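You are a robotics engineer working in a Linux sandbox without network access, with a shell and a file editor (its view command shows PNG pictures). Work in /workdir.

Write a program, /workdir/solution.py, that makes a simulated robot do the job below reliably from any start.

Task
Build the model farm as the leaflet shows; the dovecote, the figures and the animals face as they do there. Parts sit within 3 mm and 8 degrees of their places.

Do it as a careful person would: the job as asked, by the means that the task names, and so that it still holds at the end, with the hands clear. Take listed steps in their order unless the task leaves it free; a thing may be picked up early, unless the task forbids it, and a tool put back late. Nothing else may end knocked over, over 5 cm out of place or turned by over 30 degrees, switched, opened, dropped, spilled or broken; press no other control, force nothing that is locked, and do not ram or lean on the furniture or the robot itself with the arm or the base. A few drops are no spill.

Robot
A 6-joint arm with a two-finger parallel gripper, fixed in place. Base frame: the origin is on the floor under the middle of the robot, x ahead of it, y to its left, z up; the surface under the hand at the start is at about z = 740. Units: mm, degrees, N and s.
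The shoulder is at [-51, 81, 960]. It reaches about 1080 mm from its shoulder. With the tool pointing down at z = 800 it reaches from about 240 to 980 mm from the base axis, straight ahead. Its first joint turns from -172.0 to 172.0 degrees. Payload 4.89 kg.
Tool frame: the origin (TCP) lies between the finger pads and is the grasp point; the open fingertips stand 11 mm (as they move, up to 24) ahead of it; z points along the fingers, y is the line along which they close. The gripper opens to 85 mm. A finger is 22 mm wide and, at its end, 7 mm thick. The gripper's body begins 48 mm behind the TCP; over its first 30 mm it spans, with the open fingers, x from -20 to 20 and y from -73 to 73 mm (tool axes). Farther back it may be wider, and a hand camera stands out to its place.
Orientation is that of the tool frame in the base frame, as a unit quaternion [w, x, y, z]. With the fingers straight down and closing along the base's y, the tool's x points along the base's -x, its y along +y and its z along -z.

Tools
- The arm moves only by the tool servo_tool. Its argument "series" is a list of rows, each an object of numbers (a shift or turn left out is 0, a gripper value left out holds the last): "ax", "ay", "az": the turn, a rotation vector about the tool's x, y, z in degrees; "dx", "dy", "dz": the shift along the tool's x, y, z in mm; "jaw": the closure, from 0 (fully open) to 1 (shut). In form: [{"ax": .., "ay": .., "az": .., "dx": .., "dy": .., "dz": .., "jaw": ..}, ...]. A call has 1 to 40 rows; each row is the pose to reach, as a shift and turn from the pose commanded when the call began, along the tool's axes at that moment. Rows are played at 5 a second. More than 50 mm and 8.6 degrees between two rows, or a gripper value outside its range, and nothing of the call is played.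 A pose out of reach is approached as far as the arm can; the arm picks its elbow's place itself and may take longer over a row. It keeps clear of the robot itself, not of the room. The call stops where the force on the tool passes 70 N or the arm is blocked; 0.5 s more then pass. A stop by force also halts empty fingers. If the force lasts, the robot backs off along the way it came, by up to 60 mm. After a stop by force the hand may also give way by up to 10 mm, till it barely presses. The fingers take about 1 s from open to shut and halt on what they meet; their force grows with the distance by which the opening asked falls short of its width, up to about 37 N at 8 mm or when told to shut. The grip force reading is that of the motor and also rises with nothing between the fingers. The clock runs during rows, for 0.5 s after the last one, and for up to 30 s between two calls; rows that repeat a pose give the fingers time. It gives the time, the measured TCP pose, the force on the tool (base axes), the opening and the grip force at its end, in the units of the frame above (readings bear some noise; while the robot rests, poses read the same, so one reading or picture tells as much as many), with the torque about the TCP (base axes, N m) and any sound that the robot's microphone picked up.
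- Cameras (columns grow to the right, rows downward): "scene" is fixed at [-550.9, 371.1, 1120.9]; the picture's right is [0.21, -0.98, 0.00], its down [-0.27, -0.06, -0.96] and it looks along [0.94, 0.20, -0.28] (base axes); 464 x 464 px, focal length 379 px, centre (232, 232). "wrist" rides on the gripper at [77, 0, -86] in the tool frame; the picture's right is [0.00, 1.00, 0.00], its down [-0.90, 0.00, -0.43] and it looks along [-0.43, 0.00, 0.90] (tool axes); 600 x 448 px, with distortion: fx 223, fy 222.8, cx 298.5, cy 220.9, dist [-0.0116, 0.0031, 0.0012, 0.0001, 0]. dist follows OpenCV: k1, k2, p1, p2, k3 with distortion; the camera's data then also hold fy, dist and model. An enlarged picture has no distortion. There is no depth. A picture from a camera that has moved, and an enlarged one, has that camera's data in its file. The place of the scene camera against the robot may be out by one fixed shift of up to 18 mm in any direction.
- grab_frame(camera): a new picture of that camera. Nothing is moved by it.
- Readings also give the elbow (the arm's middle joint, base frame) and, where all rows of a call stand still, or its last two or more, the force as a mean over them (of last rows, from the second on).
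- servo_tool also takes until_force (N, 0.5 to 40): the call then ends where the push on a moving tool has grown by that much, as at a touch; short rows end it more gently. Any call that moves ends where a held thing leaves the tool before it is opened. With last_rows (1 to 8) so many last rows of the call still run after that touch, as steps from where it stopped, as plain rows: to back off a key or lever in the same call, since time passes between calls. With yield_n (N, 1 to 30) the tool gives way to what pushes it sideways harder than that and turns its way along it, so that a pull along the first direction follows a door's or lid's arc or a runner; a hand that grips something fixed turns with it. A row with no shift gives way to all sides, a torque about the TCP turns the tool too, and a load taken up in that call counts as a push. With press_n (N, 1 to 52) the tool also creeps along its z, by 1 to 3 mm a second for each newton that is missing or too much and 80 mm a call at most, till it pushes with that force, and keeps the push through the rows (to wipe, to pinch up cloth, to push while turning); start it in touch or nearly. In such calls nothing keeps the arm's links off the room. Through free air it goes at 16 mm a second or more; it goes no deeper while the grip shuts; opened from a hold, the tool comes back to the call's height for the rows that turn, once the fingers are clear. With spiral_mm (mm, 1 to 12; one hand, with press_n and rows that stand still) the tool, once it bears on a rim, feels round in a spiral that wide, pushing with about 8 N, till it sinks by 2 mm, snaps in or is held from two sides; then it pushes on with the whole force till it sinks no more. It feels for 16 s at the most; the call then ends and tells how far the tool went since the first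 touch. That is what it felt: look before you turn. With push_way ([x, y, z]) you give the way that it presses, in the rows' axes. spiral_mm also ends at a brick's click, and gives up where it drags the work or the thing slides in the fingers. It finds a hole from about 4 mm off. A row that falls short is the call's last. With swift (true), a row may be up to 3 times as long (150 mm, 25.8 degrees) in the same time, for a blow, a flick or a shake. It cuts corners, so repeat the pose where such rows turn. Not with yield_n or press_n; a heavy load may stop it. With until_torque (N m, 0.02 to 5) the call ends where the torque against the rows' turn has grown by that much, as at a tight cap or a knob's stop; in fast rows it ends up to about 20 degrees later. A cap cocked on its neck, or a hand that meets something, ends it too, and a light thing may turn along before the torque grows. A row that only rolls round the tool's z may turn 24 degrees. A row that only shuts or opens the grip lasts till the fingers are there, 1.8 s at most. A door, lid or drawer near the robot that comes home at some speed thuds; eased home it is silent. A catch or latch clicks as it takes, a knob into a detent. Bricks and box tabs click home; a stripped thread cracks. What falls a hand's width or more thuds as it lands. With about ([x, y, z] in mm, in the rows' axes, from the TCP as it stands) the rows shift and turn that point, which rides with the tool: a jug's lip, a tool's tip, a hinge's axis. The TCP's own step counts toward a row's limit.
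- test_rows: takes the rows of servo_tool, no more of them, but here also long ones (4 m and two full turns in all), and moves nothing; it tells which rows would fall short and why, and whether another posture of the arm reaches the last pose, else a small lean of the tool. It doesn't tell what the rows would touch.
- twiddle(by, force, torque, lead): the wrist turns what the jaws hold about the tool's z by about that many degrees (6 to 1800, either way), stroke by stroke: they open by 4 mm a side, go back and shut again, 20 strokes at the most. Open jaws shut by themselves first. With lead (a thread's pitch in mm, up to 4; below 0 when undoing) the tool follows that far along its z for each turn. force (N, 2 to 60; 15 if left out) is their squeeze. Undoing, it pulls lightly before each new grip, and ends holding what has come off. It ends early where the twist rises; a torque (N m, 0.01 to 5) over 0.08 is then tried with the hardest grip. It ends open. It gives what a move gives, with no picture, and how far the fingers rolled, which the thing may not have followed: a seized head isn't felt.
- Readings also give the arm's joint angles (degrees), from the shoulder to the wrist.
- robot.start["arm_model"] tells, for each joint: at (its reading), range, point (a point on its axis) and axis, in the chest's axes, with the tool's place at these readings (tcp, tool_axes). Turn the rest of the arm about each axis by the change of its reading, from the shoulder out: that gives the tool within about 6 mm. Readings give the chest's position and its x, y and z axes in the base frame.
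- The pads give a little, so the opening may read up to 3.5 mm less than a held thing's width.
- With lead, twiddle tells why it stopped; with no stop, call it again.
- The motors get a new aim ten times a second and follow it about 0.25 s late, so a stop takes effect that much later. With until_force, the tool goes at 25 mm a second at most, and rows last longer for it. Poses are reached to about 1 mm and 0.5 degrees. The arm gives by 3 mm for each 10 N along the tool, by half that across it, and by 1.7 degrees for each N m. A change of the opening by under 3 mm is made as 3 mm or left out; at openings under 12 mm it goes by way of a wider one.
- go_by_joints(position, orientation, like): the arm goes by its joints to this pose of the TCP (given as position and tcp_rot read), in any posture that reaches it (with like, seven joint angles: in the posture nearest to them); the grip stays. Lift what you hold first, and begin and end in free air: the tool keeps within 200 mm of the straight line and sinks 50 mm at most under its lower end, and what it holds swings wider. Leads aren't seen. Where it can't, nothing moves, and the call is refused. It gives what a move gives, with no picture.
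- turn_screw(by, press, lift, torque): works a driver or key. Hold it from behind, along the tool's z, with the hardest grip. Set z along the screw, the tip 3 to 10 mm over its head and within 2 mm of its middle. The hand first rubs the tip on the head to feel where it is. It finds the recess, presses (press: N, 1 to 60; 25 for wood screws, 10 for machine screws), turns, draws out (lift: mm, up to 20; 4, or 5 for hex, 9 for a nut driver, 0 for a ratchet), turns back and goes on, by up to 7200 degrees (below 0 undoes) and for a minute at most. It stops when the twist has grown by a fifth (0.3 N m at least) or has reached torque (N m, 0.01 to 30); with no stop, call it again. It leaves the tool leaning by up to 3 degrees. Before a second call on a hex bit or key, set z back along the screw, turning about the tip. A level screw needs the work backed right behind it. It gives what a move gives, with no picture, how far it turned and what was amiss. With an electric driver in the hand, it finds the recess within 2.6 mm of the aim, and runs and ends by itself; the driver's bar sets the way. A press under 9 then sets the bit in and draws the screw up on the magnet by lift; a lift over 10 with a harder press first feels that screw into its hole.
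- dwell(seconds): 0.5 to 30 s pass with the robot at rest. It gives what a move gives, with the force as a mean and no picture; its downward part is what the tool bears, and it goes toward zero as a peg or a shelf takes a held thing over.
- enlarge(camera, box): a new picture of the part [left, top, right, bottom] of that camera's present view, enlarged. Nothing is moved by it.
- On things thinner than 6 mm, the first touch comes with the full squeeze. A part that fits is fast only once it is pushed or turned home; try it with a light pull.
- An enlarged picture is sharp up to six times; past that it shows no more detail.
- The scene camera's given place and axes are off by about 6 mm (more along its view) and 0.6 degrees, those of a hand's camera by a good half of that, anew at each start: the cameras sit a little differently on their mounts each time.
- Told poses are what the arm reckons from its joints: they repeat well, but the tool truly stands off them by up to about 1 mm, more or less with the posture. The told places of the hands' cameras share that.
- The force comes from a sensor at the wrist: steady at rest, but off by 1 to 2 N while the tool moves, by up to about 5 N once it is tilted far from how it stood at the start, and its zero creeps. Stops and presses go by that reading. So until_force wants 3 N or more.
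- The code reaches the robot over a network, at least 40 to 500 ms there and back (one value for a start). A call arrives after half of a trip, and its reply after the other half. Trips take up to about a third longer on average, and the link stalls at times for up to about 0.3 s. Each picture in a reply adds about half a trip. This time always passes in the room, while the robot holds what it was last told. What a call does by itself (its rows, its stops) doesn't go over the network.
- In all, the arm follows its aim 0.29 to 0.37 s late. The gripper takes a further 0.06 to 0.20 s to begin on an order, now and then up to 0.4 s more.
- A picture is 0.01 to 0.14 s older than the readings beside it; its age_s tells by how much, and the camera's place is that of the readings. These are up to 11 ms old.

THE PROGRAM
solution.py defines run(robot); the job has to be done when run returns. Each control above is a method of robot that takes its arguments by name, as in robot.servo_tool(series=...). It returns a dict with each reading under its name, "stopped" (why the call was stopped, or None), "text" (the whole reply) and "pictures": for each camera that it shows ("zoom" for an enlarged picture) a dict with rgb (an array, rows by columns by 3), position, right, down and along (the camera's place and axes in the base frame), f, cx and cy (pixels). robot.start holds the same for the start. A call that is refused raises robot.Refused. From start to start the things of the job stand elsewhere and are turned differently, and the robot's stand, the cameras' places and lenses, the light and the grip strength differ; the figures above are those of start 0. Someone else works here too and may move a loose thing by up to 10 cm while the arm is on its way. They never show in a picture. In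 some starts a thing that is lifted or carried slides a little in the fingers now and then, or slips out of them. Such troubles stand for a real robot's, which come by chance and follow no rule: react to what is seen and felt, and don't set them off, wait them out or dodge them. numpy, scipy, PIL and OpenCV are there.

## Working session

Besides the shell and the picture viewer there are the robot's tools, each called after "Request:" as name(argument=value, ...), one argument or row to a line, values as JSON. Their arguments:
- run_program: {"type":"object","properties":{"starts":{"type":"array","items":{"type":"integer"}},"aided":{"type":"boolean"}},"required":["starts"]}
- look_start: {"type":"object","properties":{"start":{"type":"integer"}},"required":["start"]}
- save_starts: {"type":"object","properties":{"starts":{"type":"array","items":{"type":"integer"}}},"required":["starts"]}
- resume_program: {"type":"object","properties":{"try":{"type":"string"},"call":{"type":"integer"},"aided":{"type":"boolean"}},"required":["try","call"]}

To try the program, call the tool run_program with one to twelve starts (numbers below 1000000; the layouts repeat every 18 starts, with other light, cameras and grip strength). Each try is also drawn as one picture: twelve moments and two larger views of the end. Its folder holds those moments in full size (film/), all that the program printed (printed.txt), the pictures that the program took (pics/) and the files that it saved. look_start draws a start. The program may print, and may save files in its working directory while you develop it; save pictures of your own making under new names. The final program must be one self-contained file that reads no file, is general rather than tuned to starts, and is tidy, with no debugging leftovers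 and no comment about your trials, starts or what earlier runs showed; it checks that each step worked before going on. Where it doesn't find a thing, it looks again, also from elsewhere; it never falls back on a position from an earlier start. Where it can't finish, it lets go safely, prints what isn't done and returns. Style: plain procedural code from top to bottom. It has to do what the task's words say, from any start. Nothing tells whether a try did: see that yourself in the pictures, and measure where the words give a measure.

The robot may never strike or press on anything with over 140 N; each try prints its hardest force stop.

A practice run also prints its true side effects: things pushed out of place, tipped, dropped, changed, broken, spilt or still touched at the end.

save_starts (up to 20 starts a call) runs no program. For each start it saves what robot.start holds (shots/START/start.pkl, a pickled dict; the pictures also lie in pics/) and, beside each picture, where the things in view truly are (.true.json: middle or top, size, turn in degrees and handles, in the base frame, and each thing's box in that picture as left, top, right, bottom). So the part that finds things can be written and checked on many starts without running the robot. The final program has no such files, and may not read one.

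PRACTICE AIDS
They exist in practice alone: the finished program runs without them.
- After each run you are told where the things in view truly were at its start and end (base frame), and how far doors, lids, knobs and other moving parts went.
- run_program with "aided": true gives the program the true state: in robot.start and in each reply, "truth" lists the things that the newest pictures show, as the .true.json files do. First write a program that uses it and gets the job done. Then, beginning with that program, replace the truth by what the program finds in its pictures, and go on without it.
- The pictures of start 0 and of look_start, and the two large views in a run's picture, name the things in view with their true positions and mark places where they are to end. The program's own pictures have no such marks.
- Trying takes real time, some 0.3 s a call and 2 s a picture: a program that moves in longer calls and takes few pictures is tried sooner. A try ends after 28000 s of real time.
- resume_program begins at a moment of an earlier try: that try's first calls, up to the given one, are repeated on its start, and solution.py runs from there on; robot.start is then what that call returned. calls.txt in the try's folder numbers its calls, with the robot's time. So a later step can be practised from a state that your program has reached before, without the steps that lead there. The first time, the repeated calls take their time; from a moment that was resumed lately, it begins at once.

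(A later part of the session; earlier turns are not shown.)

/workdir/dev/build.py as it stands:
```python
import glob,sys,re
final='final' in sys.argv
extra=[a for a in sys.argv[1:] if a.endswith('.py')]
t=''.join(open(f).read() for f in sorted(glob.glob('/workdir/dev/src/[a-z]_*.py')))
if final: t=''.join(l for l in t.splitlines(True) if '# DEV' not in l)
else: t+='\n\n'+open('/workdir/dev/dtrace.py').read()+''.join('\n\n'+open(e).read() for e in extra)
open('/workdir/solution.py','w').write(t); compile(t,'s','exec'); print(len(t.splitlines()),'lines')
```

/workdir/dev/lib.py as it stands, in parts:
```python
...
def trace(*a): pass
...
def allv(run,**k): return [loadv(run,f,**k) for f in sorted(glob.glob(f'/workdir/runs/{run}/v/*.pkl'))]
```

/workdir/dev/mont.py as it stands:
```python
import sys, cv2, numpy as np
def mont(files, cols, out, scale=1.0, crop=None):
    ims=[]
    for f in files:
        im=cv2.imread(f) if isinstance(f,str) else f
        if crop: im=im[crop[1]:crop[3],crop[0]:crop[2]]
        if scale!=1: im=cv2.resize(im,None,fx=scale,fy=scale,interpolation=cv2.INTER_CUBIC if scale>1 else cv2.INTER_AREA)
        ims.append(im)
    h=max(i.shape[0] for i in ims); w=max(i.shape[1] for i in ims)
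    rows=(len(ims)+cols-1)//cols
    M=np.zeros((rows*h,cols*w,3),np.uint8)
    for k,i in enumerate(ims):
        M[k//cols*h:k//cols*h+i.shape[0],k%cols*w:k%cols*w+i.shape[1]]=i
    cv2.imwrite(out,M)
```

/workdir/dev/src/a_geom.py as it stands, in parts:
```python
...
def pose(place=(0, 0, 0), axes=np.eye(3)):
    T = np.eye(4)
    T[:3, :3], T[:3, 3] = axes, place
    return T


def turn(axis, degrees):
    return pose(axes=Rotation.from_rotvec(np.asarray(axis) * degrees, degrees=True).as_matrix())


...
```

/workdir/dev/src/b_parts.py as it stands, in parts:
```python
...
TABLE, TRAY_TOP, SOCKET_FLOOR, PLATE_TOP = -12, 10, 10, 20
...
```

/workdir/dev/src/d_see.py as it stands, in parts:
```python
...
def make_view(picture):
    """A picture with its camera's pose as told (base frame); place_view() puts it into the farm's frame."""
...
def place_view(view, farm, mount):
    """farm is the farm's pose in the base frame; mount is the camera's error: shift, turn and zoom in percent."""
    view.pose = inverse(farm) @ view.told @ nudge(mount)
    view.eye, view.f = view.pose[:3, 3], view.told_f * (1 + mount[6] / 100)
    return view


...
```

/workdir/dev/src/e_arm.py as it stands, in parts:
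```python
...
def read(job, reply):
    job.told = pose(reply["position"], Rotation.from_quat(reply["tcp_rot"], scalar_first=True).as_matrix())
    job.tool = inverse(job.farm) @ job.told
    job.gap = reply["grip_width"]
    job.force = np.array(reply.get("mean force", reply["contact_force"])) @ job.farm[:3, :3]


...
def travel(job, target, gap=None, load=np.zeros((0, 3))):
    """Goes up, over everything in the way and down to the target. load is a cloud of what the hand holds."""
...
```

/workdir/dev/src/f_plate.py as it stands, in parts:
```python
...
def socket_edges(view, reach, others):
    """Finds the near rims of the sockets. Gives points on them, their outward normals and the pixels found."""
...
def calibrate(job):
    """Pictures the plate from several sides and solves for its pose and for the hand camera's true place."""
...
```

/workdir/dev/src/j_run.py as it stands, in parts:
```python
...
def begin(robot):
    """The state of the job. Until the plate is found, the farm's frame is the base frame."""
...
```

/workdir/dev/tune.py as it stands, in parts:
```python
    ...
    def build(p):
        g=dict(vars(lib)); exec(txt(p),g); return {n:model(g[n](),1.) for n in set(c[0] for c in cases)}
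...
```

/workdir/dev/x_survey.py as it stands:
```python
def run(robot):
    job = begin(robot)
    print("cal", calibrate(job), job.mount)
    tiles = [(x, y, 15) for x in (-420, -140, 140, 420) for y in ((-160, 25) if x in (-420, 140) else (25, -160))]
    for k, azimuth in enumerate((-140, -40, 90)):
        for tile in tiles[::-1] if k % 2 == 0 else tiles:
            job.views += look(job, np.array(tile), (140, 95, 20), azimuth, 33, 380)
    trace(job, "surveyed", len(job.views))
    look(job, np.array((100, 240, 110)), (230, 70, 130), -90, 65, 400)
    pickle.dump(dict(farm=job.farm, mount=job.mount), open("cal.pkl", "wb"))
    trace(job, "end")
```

```bash
cd /workdir/runs; cat 011_start3/q.txt | tr -d "'{}[]," | cut -d' ' -f1-22 | awk '{print $1,$2,"|",$3,$4,$5,"|",$6,$7,$8,$9}' | pr -2 -t -w 150 -l 200
```

```text
dx: 0.2 | 522.4 311.1 1095.0 | 0.001 0.0 1.0 0.0			   ax: 0.12 | 521.6 312.4 1094.0 | 0.001 0.009 1.0 0.0
dx: 0.2 | 522.4 311.1 1095.0 | 0.001 0.0 1.0 0.0			   ax: 0.12 | 521.6 312.4 1094.0 | 0.001 0.009 1.0 0.0
dx: 0.2 | 522.4 311.1 1095.0 | 0.001 0.0 1.0 0.0			   ax: 0.12 | 521.7 312.5 1094.0 | 0.0 0.009 1.0 -0.004
dx: 0.2 | 522.4 311.1 1095.0 | 0.001 0.0 1.0 0.0			   ax: 0.12 | 521.7 312.5 1094.0 | 0.0 0.009 1.0 -0.004
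dx: 0.2 | 521.3 311.4 1095.0 | 0.001 0.0 1.0 0.0			   ax: 0.12 | 521.7 312.5 1094.0 | 0.0 0.009 1.0 -0.004
dx: 0.2 | 521.3 311.4 1095.0 | 0.001 0.0 1.0 0.0			   ax: 0.12 | 521.7 312.5 1094.0 | 0.0 0.009 1.0 -0.004
dx: 0.2 | 521.3 311.4 1095.0 | 0.001 0.0 1.0 0.0			   ax: 0.12 | 521.7 312.5 1094.0 | 0.0 0.009 1.0 -0.004
dx: 0.2 | 521.3 311.4 1095.0 | 0.001 0.0 1.0 0.0			   ax: 0.12 | 521.7 312.6 1094.0 | -0.001 0.009 1.0 -0.009
dx: 0.2 | 521.3 311.4 1095.0 | 0.001 0.0 1.0 0.0			   ax: 0.12 | 521.7 312.6 1094.0 | -0.001 0.009 1.0 -0.009
dx: 0.2 | 520.3 310.6 1095.0 | 0.001 0.0 1.0 0.0			   ax: 0.12 | 521.7 312.6 1094.0 | -0.001 0.009 1.0 -0.009
dx: 0.2 | 520.3 310.6 1094.9 | 0.001 0.0 1.0 0.0			   ax: 0.12 | 521.7 312.6 1094.0 | -0.001 0.009 1.0 -0.009
dx: -0.2 | 520.3 310.6 1094.9 | 0.001 0.0 1.0 0.0			   ax: -0.12 | 521.7 312.6 1094.0 | -0.001 0.009 1.0 -0.009
dx: -0.2 | 520.3 310.6 1094.9 | 0.001 0.0 1.0 0.0			   ax: -0.12 | 521.7 312.6 1094.0 | -0.001 0.009 1.0 -0.009
dx: -0.2 | 521.1 310.4 1095.0 | 0.001 0.0 1.0 0.0			   ax: -0.12 | 521.7 312.6 1094.0 | -0.001 0.009 1.0 -0.009
dx: -0.2 | 521.1 310.4 1095.0 | 0.001 0.0 1.0 0.0			   ax: -0.12 | 521.7 312.6 1094.0 | -0.001 0.009 1.0 -0.009
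dy: 0.2 | 521.5 311.4 1094.9 | 0.001 0.0 1.0 0.0			   ay: 0.12 | 521.7 312.6 1094.0 | -0.001 0.009 1.0 -0.009
dy: 0.2 | 521.5 311.4 1094.9 | 0.001 0.0 1.0 0.0			   ay: 0.12 | 521.7 312.6 1094.0 | -0.001 0.009 1.0 -0.009
dy: 0.2 | 521.5 311.4 1094.9 | 0.001 0.0 1.0 0.0			   ay: 0.12 | 521.7 312.6 1094.0 | -0.001 0.009 1.0 -0.009
dy: 0.2 | 521.5 311.3 1094.9 | 0.001 0.0 1.0 0.0			   ay: 0.12 | 521.7 312.6 1094.0 | -0.001 0.009 1.0 -0.009
dy: 0.2 | 521.5 311.3 1094.9 | 0.001 0.0 1.0 0.0			   ay: 0.12 | 521.8 312.5 1094.1 | -0.005 0.009 1.0 -0.008
dy: 0.2 | 521.6 312.4 1094.9 | 0.001 0.0 1.0 0.0			   ay: 0.12 | 521.8 312.6 1094.1 | -0.005 0.009 1.0 -0.008
dy: 0.2 | 521.6 312.3 1094.9 | 0.001 0.0 1.0 0.0			   ay: 0.12 | 521.8 312.6 1094.1 | -0.005 0.009 1.0 -0.008
dy: 0.2 | 521.6 312.3 1094.9 | 0.001 0.0 1.0 0.0			   ay: 0.12 | 521.8 312.6 1094.1 | -0.005 0.009 1.0 -0.008
dy: 0.2 | 521.6 312.3 1094.9 | 0.001 0.0 1.0 0.0			   ay: 0.12 | 521.9 312.5 1094.1 | -0.01 0.009 1.0 -0.006
dy: 0.2 | 521.6 312.3 1094.9 | 0.001 0.0 1.0 0.0			   ay: 0.12 | 521.9 312.5 1094.1 | -0.01 0.008 1.0 -0.006
dy: 0.2 | 520.9 313.4 1095.0 | 0.001 0.0 1.0 0.0			   ay: 0.12 | 521.9 312.5 1094.1 | -0.01 0.009 1.0 -0.006
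dy: -0.2 | 520.9 313.4 1095.0 | 0.001 0.0 1.0 0.0			   ay: -0.12 | 521.9 312.5 1094.1 | -0.01 0.008 1.0 -0.006
dy: -0.2 | 521.7 312.4 1095.0 | 0.001 0.0 1.0 0.0			   ay: -0.12 | 521.9 312.5 1094.1 | -0.01 0.008 1.0 -0.006
dy: -0.2 | 521.7 312.5 1095.0 | 0.001 0.0 1.0 0.0			   ay: -0.12 | 521.9 312.5 1094.1 | -0.01 0.008 1.0 -0.006
dy: -0.2 | 521.7 312.5 1095.0 | 0.001 0.0 1.0 0.0			   ay: -0.12 | 521.6 312.4 1093.9 | -0.005 0.009 1.0 -0.008
dz: 0.2 | 521.7 312.5 1095.0 | 0.001 0.0 1.0 0.0			   dx: 0.2 | 521.7 312.4 1093.7 | -0.201 0.38 0.9 0.074
dz: 0.2 | 521.7 312.5 1095.0 | 0.001 0.0 1.0 0.0			   dx: 0.2 | 520.7 312.8 1093.8 | -0.201 0.38 0.9 0.074
dz: 0.2 | 521.7 312.5 1095.0 | 0.001 0.0 1.0 0.0			   dx: 0.2 | 520.7 312.7 1093.8 | -0.201 0.38 0.9 0.074
dz: 0.2 | 521.9 312.4 1093.9 | 0.001 0.0 1.0 0.0			   dx: 0.2 | 520.7 312.7 1093.8 | -0.201 0.38 0.9 0.074
dz: 0.2 | 521.9 312.4 1093.9 | 0.001 0.0 1.0 0.0			   dx: 0.2 | 520.7 312.7 1093.8 | -0.201 0.38 0.9 0.074
dz: 0.2 | 521.9 312.4 1093.9 | 0.001 0.0 1.0 0.0			   dx: 0.2 | 520.7 312.7 1093.8 | -0.201 0.38 0.9 0.074
dz: 0.2 | 521.9 312.4 1093.9 | 0.001 0.0 1.0 0.0			   dx: 0.2 | 520.9 313.8 1094.7 | -0.201 0.38 0.9 0.074
dz: 0.2 | 521.9 312.4 1093.9 | 0.001 0.0 1.0 0.0			   dx: 0.2 | 520.9 313.8 1094.7 | -0.201 0.38 0.9 0.074
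dz: 0.2 | 521.6 312.6 1093.0 | 0.001 0.0 1.0 0.0			   dx: 0.2 | 519.7 313.9 1094.5 | -0.201 0.38 0.9 0.074
dz: 0.2 | 521.6 312.6 1093.0 | 0.001 0.0 1.0 0.0			   dx: 0.2 | 519.7 313.9 1094.5 | -0.201 0.38 0.9 0.074
dz: 0.2 | 521.6 312.6 1093.0 | 0.001 0.0 1.0 0.0			   az: 0.12 | 519.7 313.8 1094.5 | -0.201 0.384 0.898 0.074
dz: -0.2 | 521.6 312.6 1093.0 | 0.001 0.0 1.0 0.0			   az: 0.12 | 519.7 313.8 1094.5 | -0.201 0.384 0.898 0.074
dz: -0.2 | 521.6 312.6 1093.0 | 0.001 0.0 1.0 0.0			   az: 0.12 | 519.7 313.8 1094.5 | -0.201 0.384 0.898 0.074
dz: -0.2 | 521.6 312.6 1093.0 | 0.001 0.0 1.0 0.0			   az: 0.12 | 519.7 313.8 1094.5 | -0.201 0.384 0.898 0.074
dz: -0.2 | 521.7 312.4 1094.1 | 0.001 0.0 1.0 0.0			   az: 0.12 | 519.7 313.8 1094.5 | -0.201 0.384 0.898 0.074
az: 0.12 | 521.7 312.4 1094.1 | 0.001 0.0 1.0 0.0			   az: 0.12 | 519.7 313.8 1094.5 | -0.205 0.389 0.895 0.075
az: 0.12 | 521.7 312.4 1094.1 | 0.001 0.0 1.0 0.0			   az: 0.12 | 519.7 313.8 1094.5 | -0.205 0.389 0.895 0.075
az: 0.12 | 521.6 312.4 1094.1 | 0.001 0.004 1.0 0.0			   az: 0.12 | 519.7 313.8 1094.5 | -0.205 0.389 0.895 0.075
az: 0.12 | 521.6 312.4 1094.1 | 0.001 0.004 1.0 0.0			   az: 0.12 | 519.7 313.8 1094.5 | -0.205 0.389 0.895 0.075
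az: 0.12 | 521.7 312.4 1094.1 | 0.001 0.004 1.0 0.0			   az: 0.12 | 519.7 313.8 1094.5 | -0.205 0.389 0.895 0.075
az: 0.12 | 521.7 312.4 1094.1 | 0.001 0.004 1.0 0.0			   ay: 0.12 | 519.7 313.8 1094.5 | -0.204 0.393 0.894 0.076
az: 0.12 | 521.6 312.4 1094.1 | 0.001 0.009 1.0 0.0			   ay: 0.12 | 519.7 313.8 1094.5 | -0.204 0.393 0.894 0.076
az: 0.12 | 521.6 312.4 1094.1 | 0.001 0.009 1.0 0.0			   ay: 0.12 | 519.7 313.8 1094.5 | -0.204 0.393 0.894 0.076
az: 0.12 | 521.6 312.4 1094.1 | 0.001 0.009 1.0 0.0			   ay: 0.12 | 519.7 313.8 1094.5 | -0.204 0.393 0.894 0.076
az: 0.12 | 521.6 312.4 1094.1 | 0.001 0.009 1.0 0.0			   ay: 0.12 | 519.8 313.8 1094.5 | -0.208 0.393 0.893 0.075
az: 0.12 | 521.6 312.4 1094.1 | 0.001 0.013 1.0 0.0			   ay: 0.12 | 519.8 313.8 1094.5 | -0.208 0.393 0.893 0.075
az: -0.12 | 521.6 312.4 1094.1 | 0.001 0.013 1.0 0.0			   ay: 0.12 | 519.8 313.8 1094.5 | -0.208 0.393 0.893 0.075
az: -0.12 | 521.6 312.4 1094.0 | 0.001 0.009 1.0 0.0			   ay: 0.12 | 519.8 313.8 1094.5 | -0.208 0.393 0.893 0.075
az: -0.12 | 521.6 312.4 1094.0 | 0.001 0.009 1.0 0.0			   ay: 0.12 | 519.8 313.7 1094.4 | -0.213 0.391 0.892 0.078
az: -0.12 | 521.6 312.4 1094.0 | 0.001 0.009 1.0 0.0			   ay: 0.12 | 519.8 313.7 1094.5 | -0.213 0.391 0.892 0.078
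```

```bash
cd /workdir/dev; cat > x_fine.py <<'E'
def run(robot):
    job = begin(robot); calibrate(job)
    f = open("q.txt", "w")
    travel(job, pose((-50, -20, 70)) @ turn(Z, -45) @ turn(X, 180))
    ref = []
    def step(**k):
        r = robot.servo_tool(series=[k] * 3); read(job, r)
        p = robot.enlarge(camera="wrist", box=[200, 60, 400, 209])["pictures"]["zoom"]
        v = place_view(make_view(p), job.farm, job.mount)
        obs = socket_edges(v, 1.5, []) if setattr(v, "hand", []) is None else None
        rays = np.c_[(obs[2] - v.centre) / v.f, np.ones(len(obs[2]))] @ v.pose[:3, :3].T
        miss = ((v.eye + rays * (PLATE_TOP - v.eye[2]) / rays[:, 2:] - obs[0]) * obs[1]).sum(1)
        d = job.farm[:3, :3] @ np.linalg.lstsq(obs[1], miss)[0]
        print(k, r["position"], r["chest position"][:2], "cam", p["position"], "res", d[:2], len(miss), r["joint angles"][:2], file=f)
    for key, d in (("dx", .25), ("dy", .25), ("dz", .34)):
        for k in range(10): step(**{key: d})
        for k in range(3): step(**{key: -d})
    for k in range(5):
        step(dx=3); step(dx=-3)
E
python build.py x_fine.py
```

```text
833 lines
```

Request:
run_program(
  starts=[3],
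)

```text
start 3: the program ran to its end; ended at 93 s after 112 calls; force stops 0; side effects: none; picture: runs/012_start3/film.png
truly, at the start (base frame, mm): long barn wall middle [318.0, 721.0, 789.0], turned -45.0 degrees; short barn wall middle [237.0, 803.0, 789.0], turned -45.0 degrees; short barn wall middle [141.0, 742.0, 789.0], turned 25.0 degrees; barn post middle [233.0, 707.0, 788.0], turned -45.0 degrees; barn post middle [269.0, 672.0, 788.0], turned -45.0 degrees; clay donkey middle [245.0, 534.0, 780.0], turned 55.0 degrees; barn beam middle [241.0, 360.0, 749.0], turned 133.0 degrees; barn roof middle [82.0, 635.0, 779.0], turned -17.0 degrees; dovecote foot middle [658.0, 361.0, 782.0], turned -45.0 degrees; dovecote loft middle [491.0, 223.0, 777.0], turned -45.0 degrees; dovecote roof middle [548.0, 159.0, 775.0], turned -45.0 degrees; brass finial middle [286.0, 445.0, 773.0], turned 47.0 degrees; model cypress middle [778.0, 262.0, 807.0], turned -45.0 degrees; model cypress middle [728.0, 212.0, 807.0], turned -45.0 degrees; model well middle [714.0, 304.0, 768.0], turned -45.0 degrees; well canopy middle [639.0, 66.0, 768.0], turned -141.0 degrees
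truly, at the end (base frame, mm): long barn wall middle [318.0, 721.0, 789.0], turned -45.0 degrees; short barn wall middle [237.0, 803.0, 789.0], turned -45.0 degrees; short barn wall middle [141.0, 742.0, 789.0], turned 25.0 degrees; barn post middle [233.0, 707.0, 788.0], turned -45.0 degrees; barn post middle [269.0, 672.0, 788.0], turned -45.0 degrees; clay donkey middle [245.0, 534.0, 780.0], turned 55.0 degrees; barn beam middle [241.0, 360.0, 749.0], turned 133.0 degrees; barn roof middle [82.0, 635.0, 779.0], turned -17.0 degrees; dovecote foot middle [658.0, 361.0, 782.0], turned -45.0 degrees; dovecote loft middle [491.0, 223.0, 777.0], turned -45.0 degrees; dovecote roof middle [548.0, 159.0, 775.0], turned -45.0 degrees; brass finial middle [286.0, 445.0, 773.0], turned 47.0 degrees; model cypress middle [778.0, 262.0, 807.0], turned -45.0 degrees; model cypress middle [728.0, 212.0, 807.0], turned -45.0 degrees; model well middle [714.0, 304.0, 768.0], turned -45.0 degrees; well canopy middle [639.0, 66.0, 768.0], turned -141.0 degrees
```

```bash
cd /workdir/runs; cat 012_start3/q.txt | tr -d "'{}[],"
```

```text
dx: 0.25 406.5 491.4 821.7 0.1 0.0 cam 406.9 414.3 907.8 res -0.29  0.4  20 41.9 28.4
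dx: 0.25 406.5 491.4 821.7 0.1 0.0 cam 406.9 414.3 907.8 res -0.29  0.4  20 41.9 28.4
dx: 0.25 406.5 491.4 821.7 0.1 0.0 cam 406.9 414.3 907.8 res -0.29  0.4  19 41.9 28.4
dx: 0.25 406.3 490.3 822.0 0.1 0.0 cam 406.6 413.2 907.8 res -0.39  0.16 19 41.8 28.3
dx: 0.25 406.3 490.3 821.9 0.1 0.0 cam 406.6 413.2 907.8 res -0.38  0.15 19 41.8 28.3
dx: 0.25 406.2 490.3 821.9 0.1 0.0 cam 406.6 413.2 907.8 res -0.39  0.16 19 41.8 28.3
dx: 0.25 406.3 490.3 821.9 0.1 0.0 cam 406.6 413.2 907.8 res -0.37  0.15 19 41.8 28.3
dx: 0.25 406.3 490.3 821.9 0.1 0.0 cam 406.6 413.2 907.8 res -0.39  0.16 19 41.8 28.3
dx: 0.25 406.8 489.1 821.9 0.1 0.0 cam 407.5 412.1 907.7 res -0.18  0.29 16 41.7 28.2
dx: 0.25 406.7 489.1 821.8 0.1 0.0 cam 407.5 412.1 907.7 res -0.18  0.29 16 41.7 28.2
dx: -0.25 406.7 489.1 821.8 0.1 0.0 cam 407.5 412.1 907.7 res -0.18  0.3  16 41.7 28.2
dx: -0.25 406.7 489.1 821.8 0.1 0.0 cam 407.5 412.1 907.7 res -0.18  0.29 16 41.7 28.2
dx: -0.25 407.1 490.3 821.7 0.1 0.0 cam 407.6 413.1 907.7 res -0.31  0.31 19 41.8 28.3
dy: 0.25 407.1 490.3 821.7 0.1 0.0 cam 407.6 413.1 907.8 res -0.29  0.34 19 41.8 28.3
dy: 0.25 406.1 490.2 821.8 0.1 0.0 cam 406.5 413.2 908.  res -0.36  0.25 19 41.8 28.3
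dy: 0.25 406.1 490.2 821.8 0.1 0.0 cam 406.5 413.2 908.  res -0.35  0.27 19 41.8 28.3
dy: 0.25 406.1 490.2 821.8 0.1 0.0 cam 406.5 413.2 908.  res -0.35  0.27 19 41.8 28.3
dy: 0.25 406.1 490.2 821.8 0.1 0.0 cam 406.5 413.2 908.  res -0.36  0.25 19 41.8 28.3
dy: 0.25 406.1 490.2 821.8 0.1 0.0 cam 406.5 413.2 908.  res -0.35  0.27 19 41.8 28.3
dy: 0.25 405.1 489.6 821.7 0.1 0.0 cam 405.3 412.4 908.  res -0.25  0.29 23 41.9 28.1
dy: 0.25 405.1 489.6 821.7 0.1 0.0 cam 405.3 412.4 908.  res -0.26  0.29 23 41.9 28.1
dy: 0.25 405.1 489.6 821.7 0.1 0.0 cam 405.3 412.4 908.  res -0.24  0.29 23 41.9 28.1
dy: 0.25 405.1 489.6 821.7 0.1 0.0 cam 405.3 412.4 908.  res -0.26  0.29 23 41.9 28.1
dy: -0.25 405.1 489.6 821.7 0.1 0.0 cam 405.3 412.4 908.  res -0.26  0.29 23 41.9 28.1
dy: -0.25 405.1 489.6 821.7 0.1 0.0 cam 405.3 412.4 908.  res -0.26  0.28 23 41.9 28.1
dy: -0.25 405.1 489.6 821.7 0.1 0.0 cam 405.3 412.4 908.  res -0.26  0.28 23 41.9 28.1
dz: 0.34 405.1 489.6 821.7 0.1 0.0 cam 405.3 412.4 908.  res -0.25  0.29 23 41.9 28.1
dz: 0.34 405.1 489.6 821.7 0.1 0.0 cam 405.3 412.4 908.  res -0.27  0.29 23 41.9 28.1
dz: 0.34 404.8 489.7 820.9 0.1 0.0 cam 405.6 412.6 906.9 res 0.05 0.45 23 41.9 28.2
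dz: 0.34 404.8 489.7 820.9 0.1 0.0 cam 405.6 412.6 906.9 res 0.03 0.46 23 41.9 28.2
dz: 0.34 404.8 489.7 820.9 0.1 0.0 cam 405.6 412.6 906.9 res 0.03 0.46 23 41.9 28.2
dz: 0.34 404.9 489.6 819.7 0.1 0.0 cam 405.3 412.6 906.  res -0.21  0.45 23 41.9 28.3
dz: 0.34 404.9 489.6 819.7 0.1 0.0 cam 405.3 412.6 906.  res -0.21  0.45 23 41.9 28.3
dz: 0.34 404.9 489.6 819.7 0.1 0.0 cam 405.3 412.6 906.  res -0.22  0.46 23 41.9 28.3
dz: 0.34 404.7 489.6 818.8 0.1 0.0 cam 405.2 412.7 904.8 res -0.34  0.54 23 41.9 28.4
dz: 0.34 404.7 489.6 818.8 0.1 0.0 cam 405.3 412.7 904.9 res -0.24  0.56 23 41.9 28.4
dz: -0.34 404.7 489.6 818.8 0.1 0.0 cam 405.3 412.7 904.9 res -0.24  0.56 23 41.9 28.4
dz: -0.34 404.8 489.8 819.9 0.1 0.0 cam 405.4 412.9 906.  res -0.12  0.74 23 41.9 28.3
dz: -0.34 404.8 489.7 819.8 0.1 0.0 cam 405.3 412.8 906.  res -0.2   0.66 23 41.9 28.3
dx: 3 405.3 487.8 819.7 0.1 0.0 cam 405.7 410.6 906.1 res -0.27  0.69 21 41.7 28.2
dx: -3 404.9 490.0 819.7 0.1 0.0 cam 405.3 412.8 905.9 res -0.32  0.27 23 41.9 28.4
dx: 3 405.2 486.9 819.9 0.1 0.0 cam 405.7 409.7 906.3 res -0.19  0.53 20 41.6 28.1
dx: -3 404.9 490.0 819.8 0.1 0.0 cam 405.5 412.8 906.  res -0.12  0.45 23 41.9 28.4
dx: 3 405.1 486.9 820.2 0.1 0.0 cam 405.6 409.9 906.1 res -0.28  0.55 20 41.6 28.1
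dx: -3 405.1 490.3 819.9 0.1 0.0 cam 405.5 413.2 906.1 res -0.16  0.53 23 41.9 28.4
dx: 3 405.3 487.2 820.1 0.1 0.0 cam 405.7 410.  906.  res -0.24  0.44 20 41.7 28.1
dx: -3 405.1 490.3 819.9 0.1 0.0 cam 405.5 413.3 906.1 res -0.3   0.36 17 41.9 28.4
dx: 3 405.0 487.2 820.0 0.1 0.0 cam 405.5 410.1 906.2 res -0.43  0.54 21 41.7 28.1
dx: -3 404.8 490.3 819.9 0.1 0.0 cam 405.4 413.3 906.1 res -0.22  0.58 23 41.9 28.4
```

```bash
cd /workdir/dev
python - <<'E'
from lib import *
b=allv('009_start9')
mont([v.rgb[::-1,::-1,::-1] for v in b[6:]],5,'m2.png',.62)
E
```

```text
(no output)
```

View /workdir/dev/m2.png

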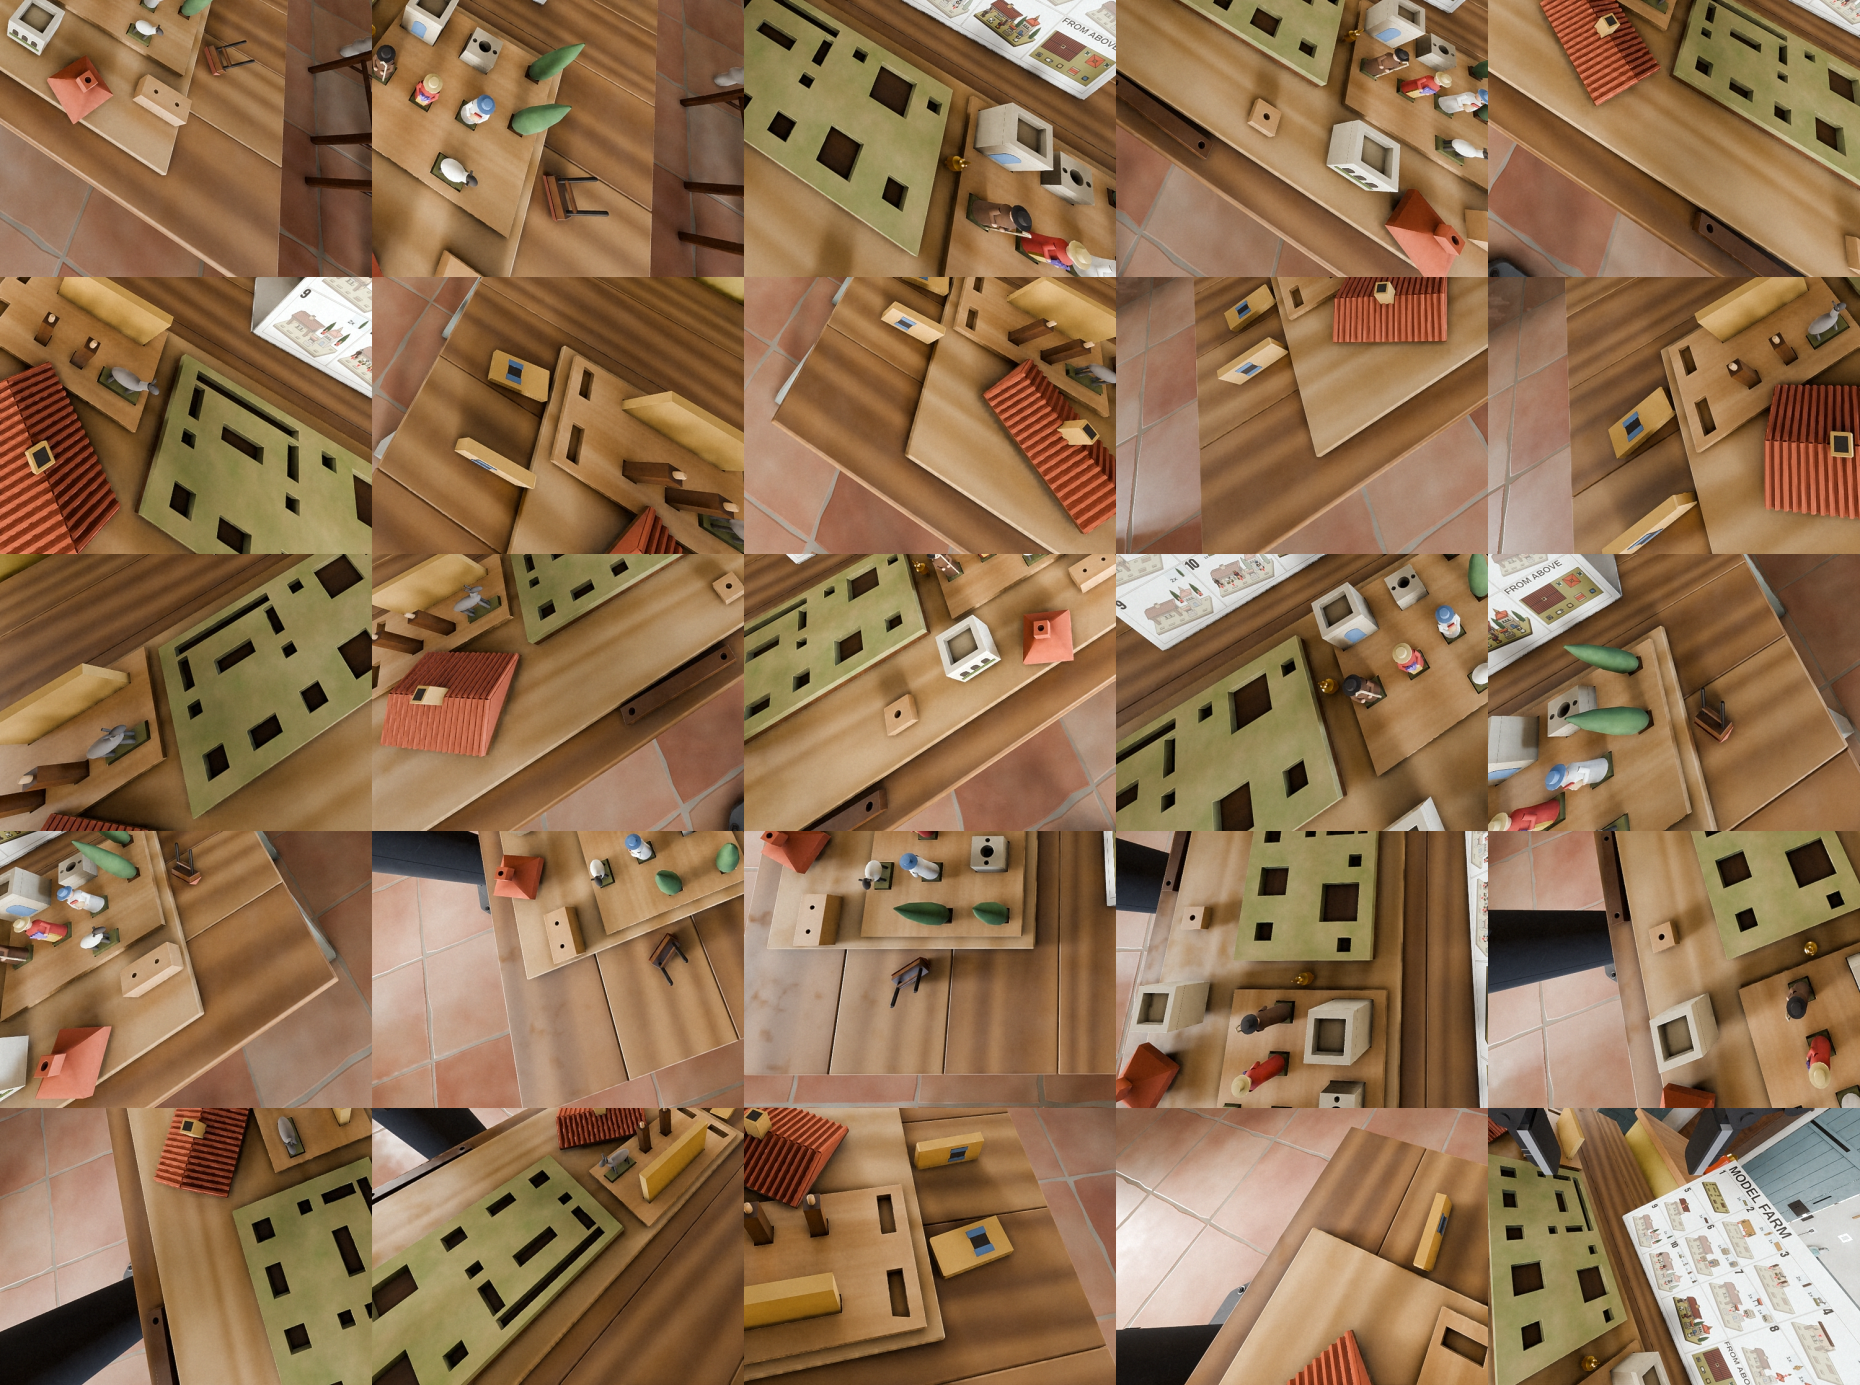

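```bash
cd /workdir/dev; sed -i 's/    look(job, np.array((100, 240, 110)), (230, 70, 130), -90, 65, 400)/    look(job, np.array((190, 190, 40)), (105, 20, 40), -97, 55, 330, -90)/' x_survey.py; python build.py x_survey.py
```

```text
825 lines
```

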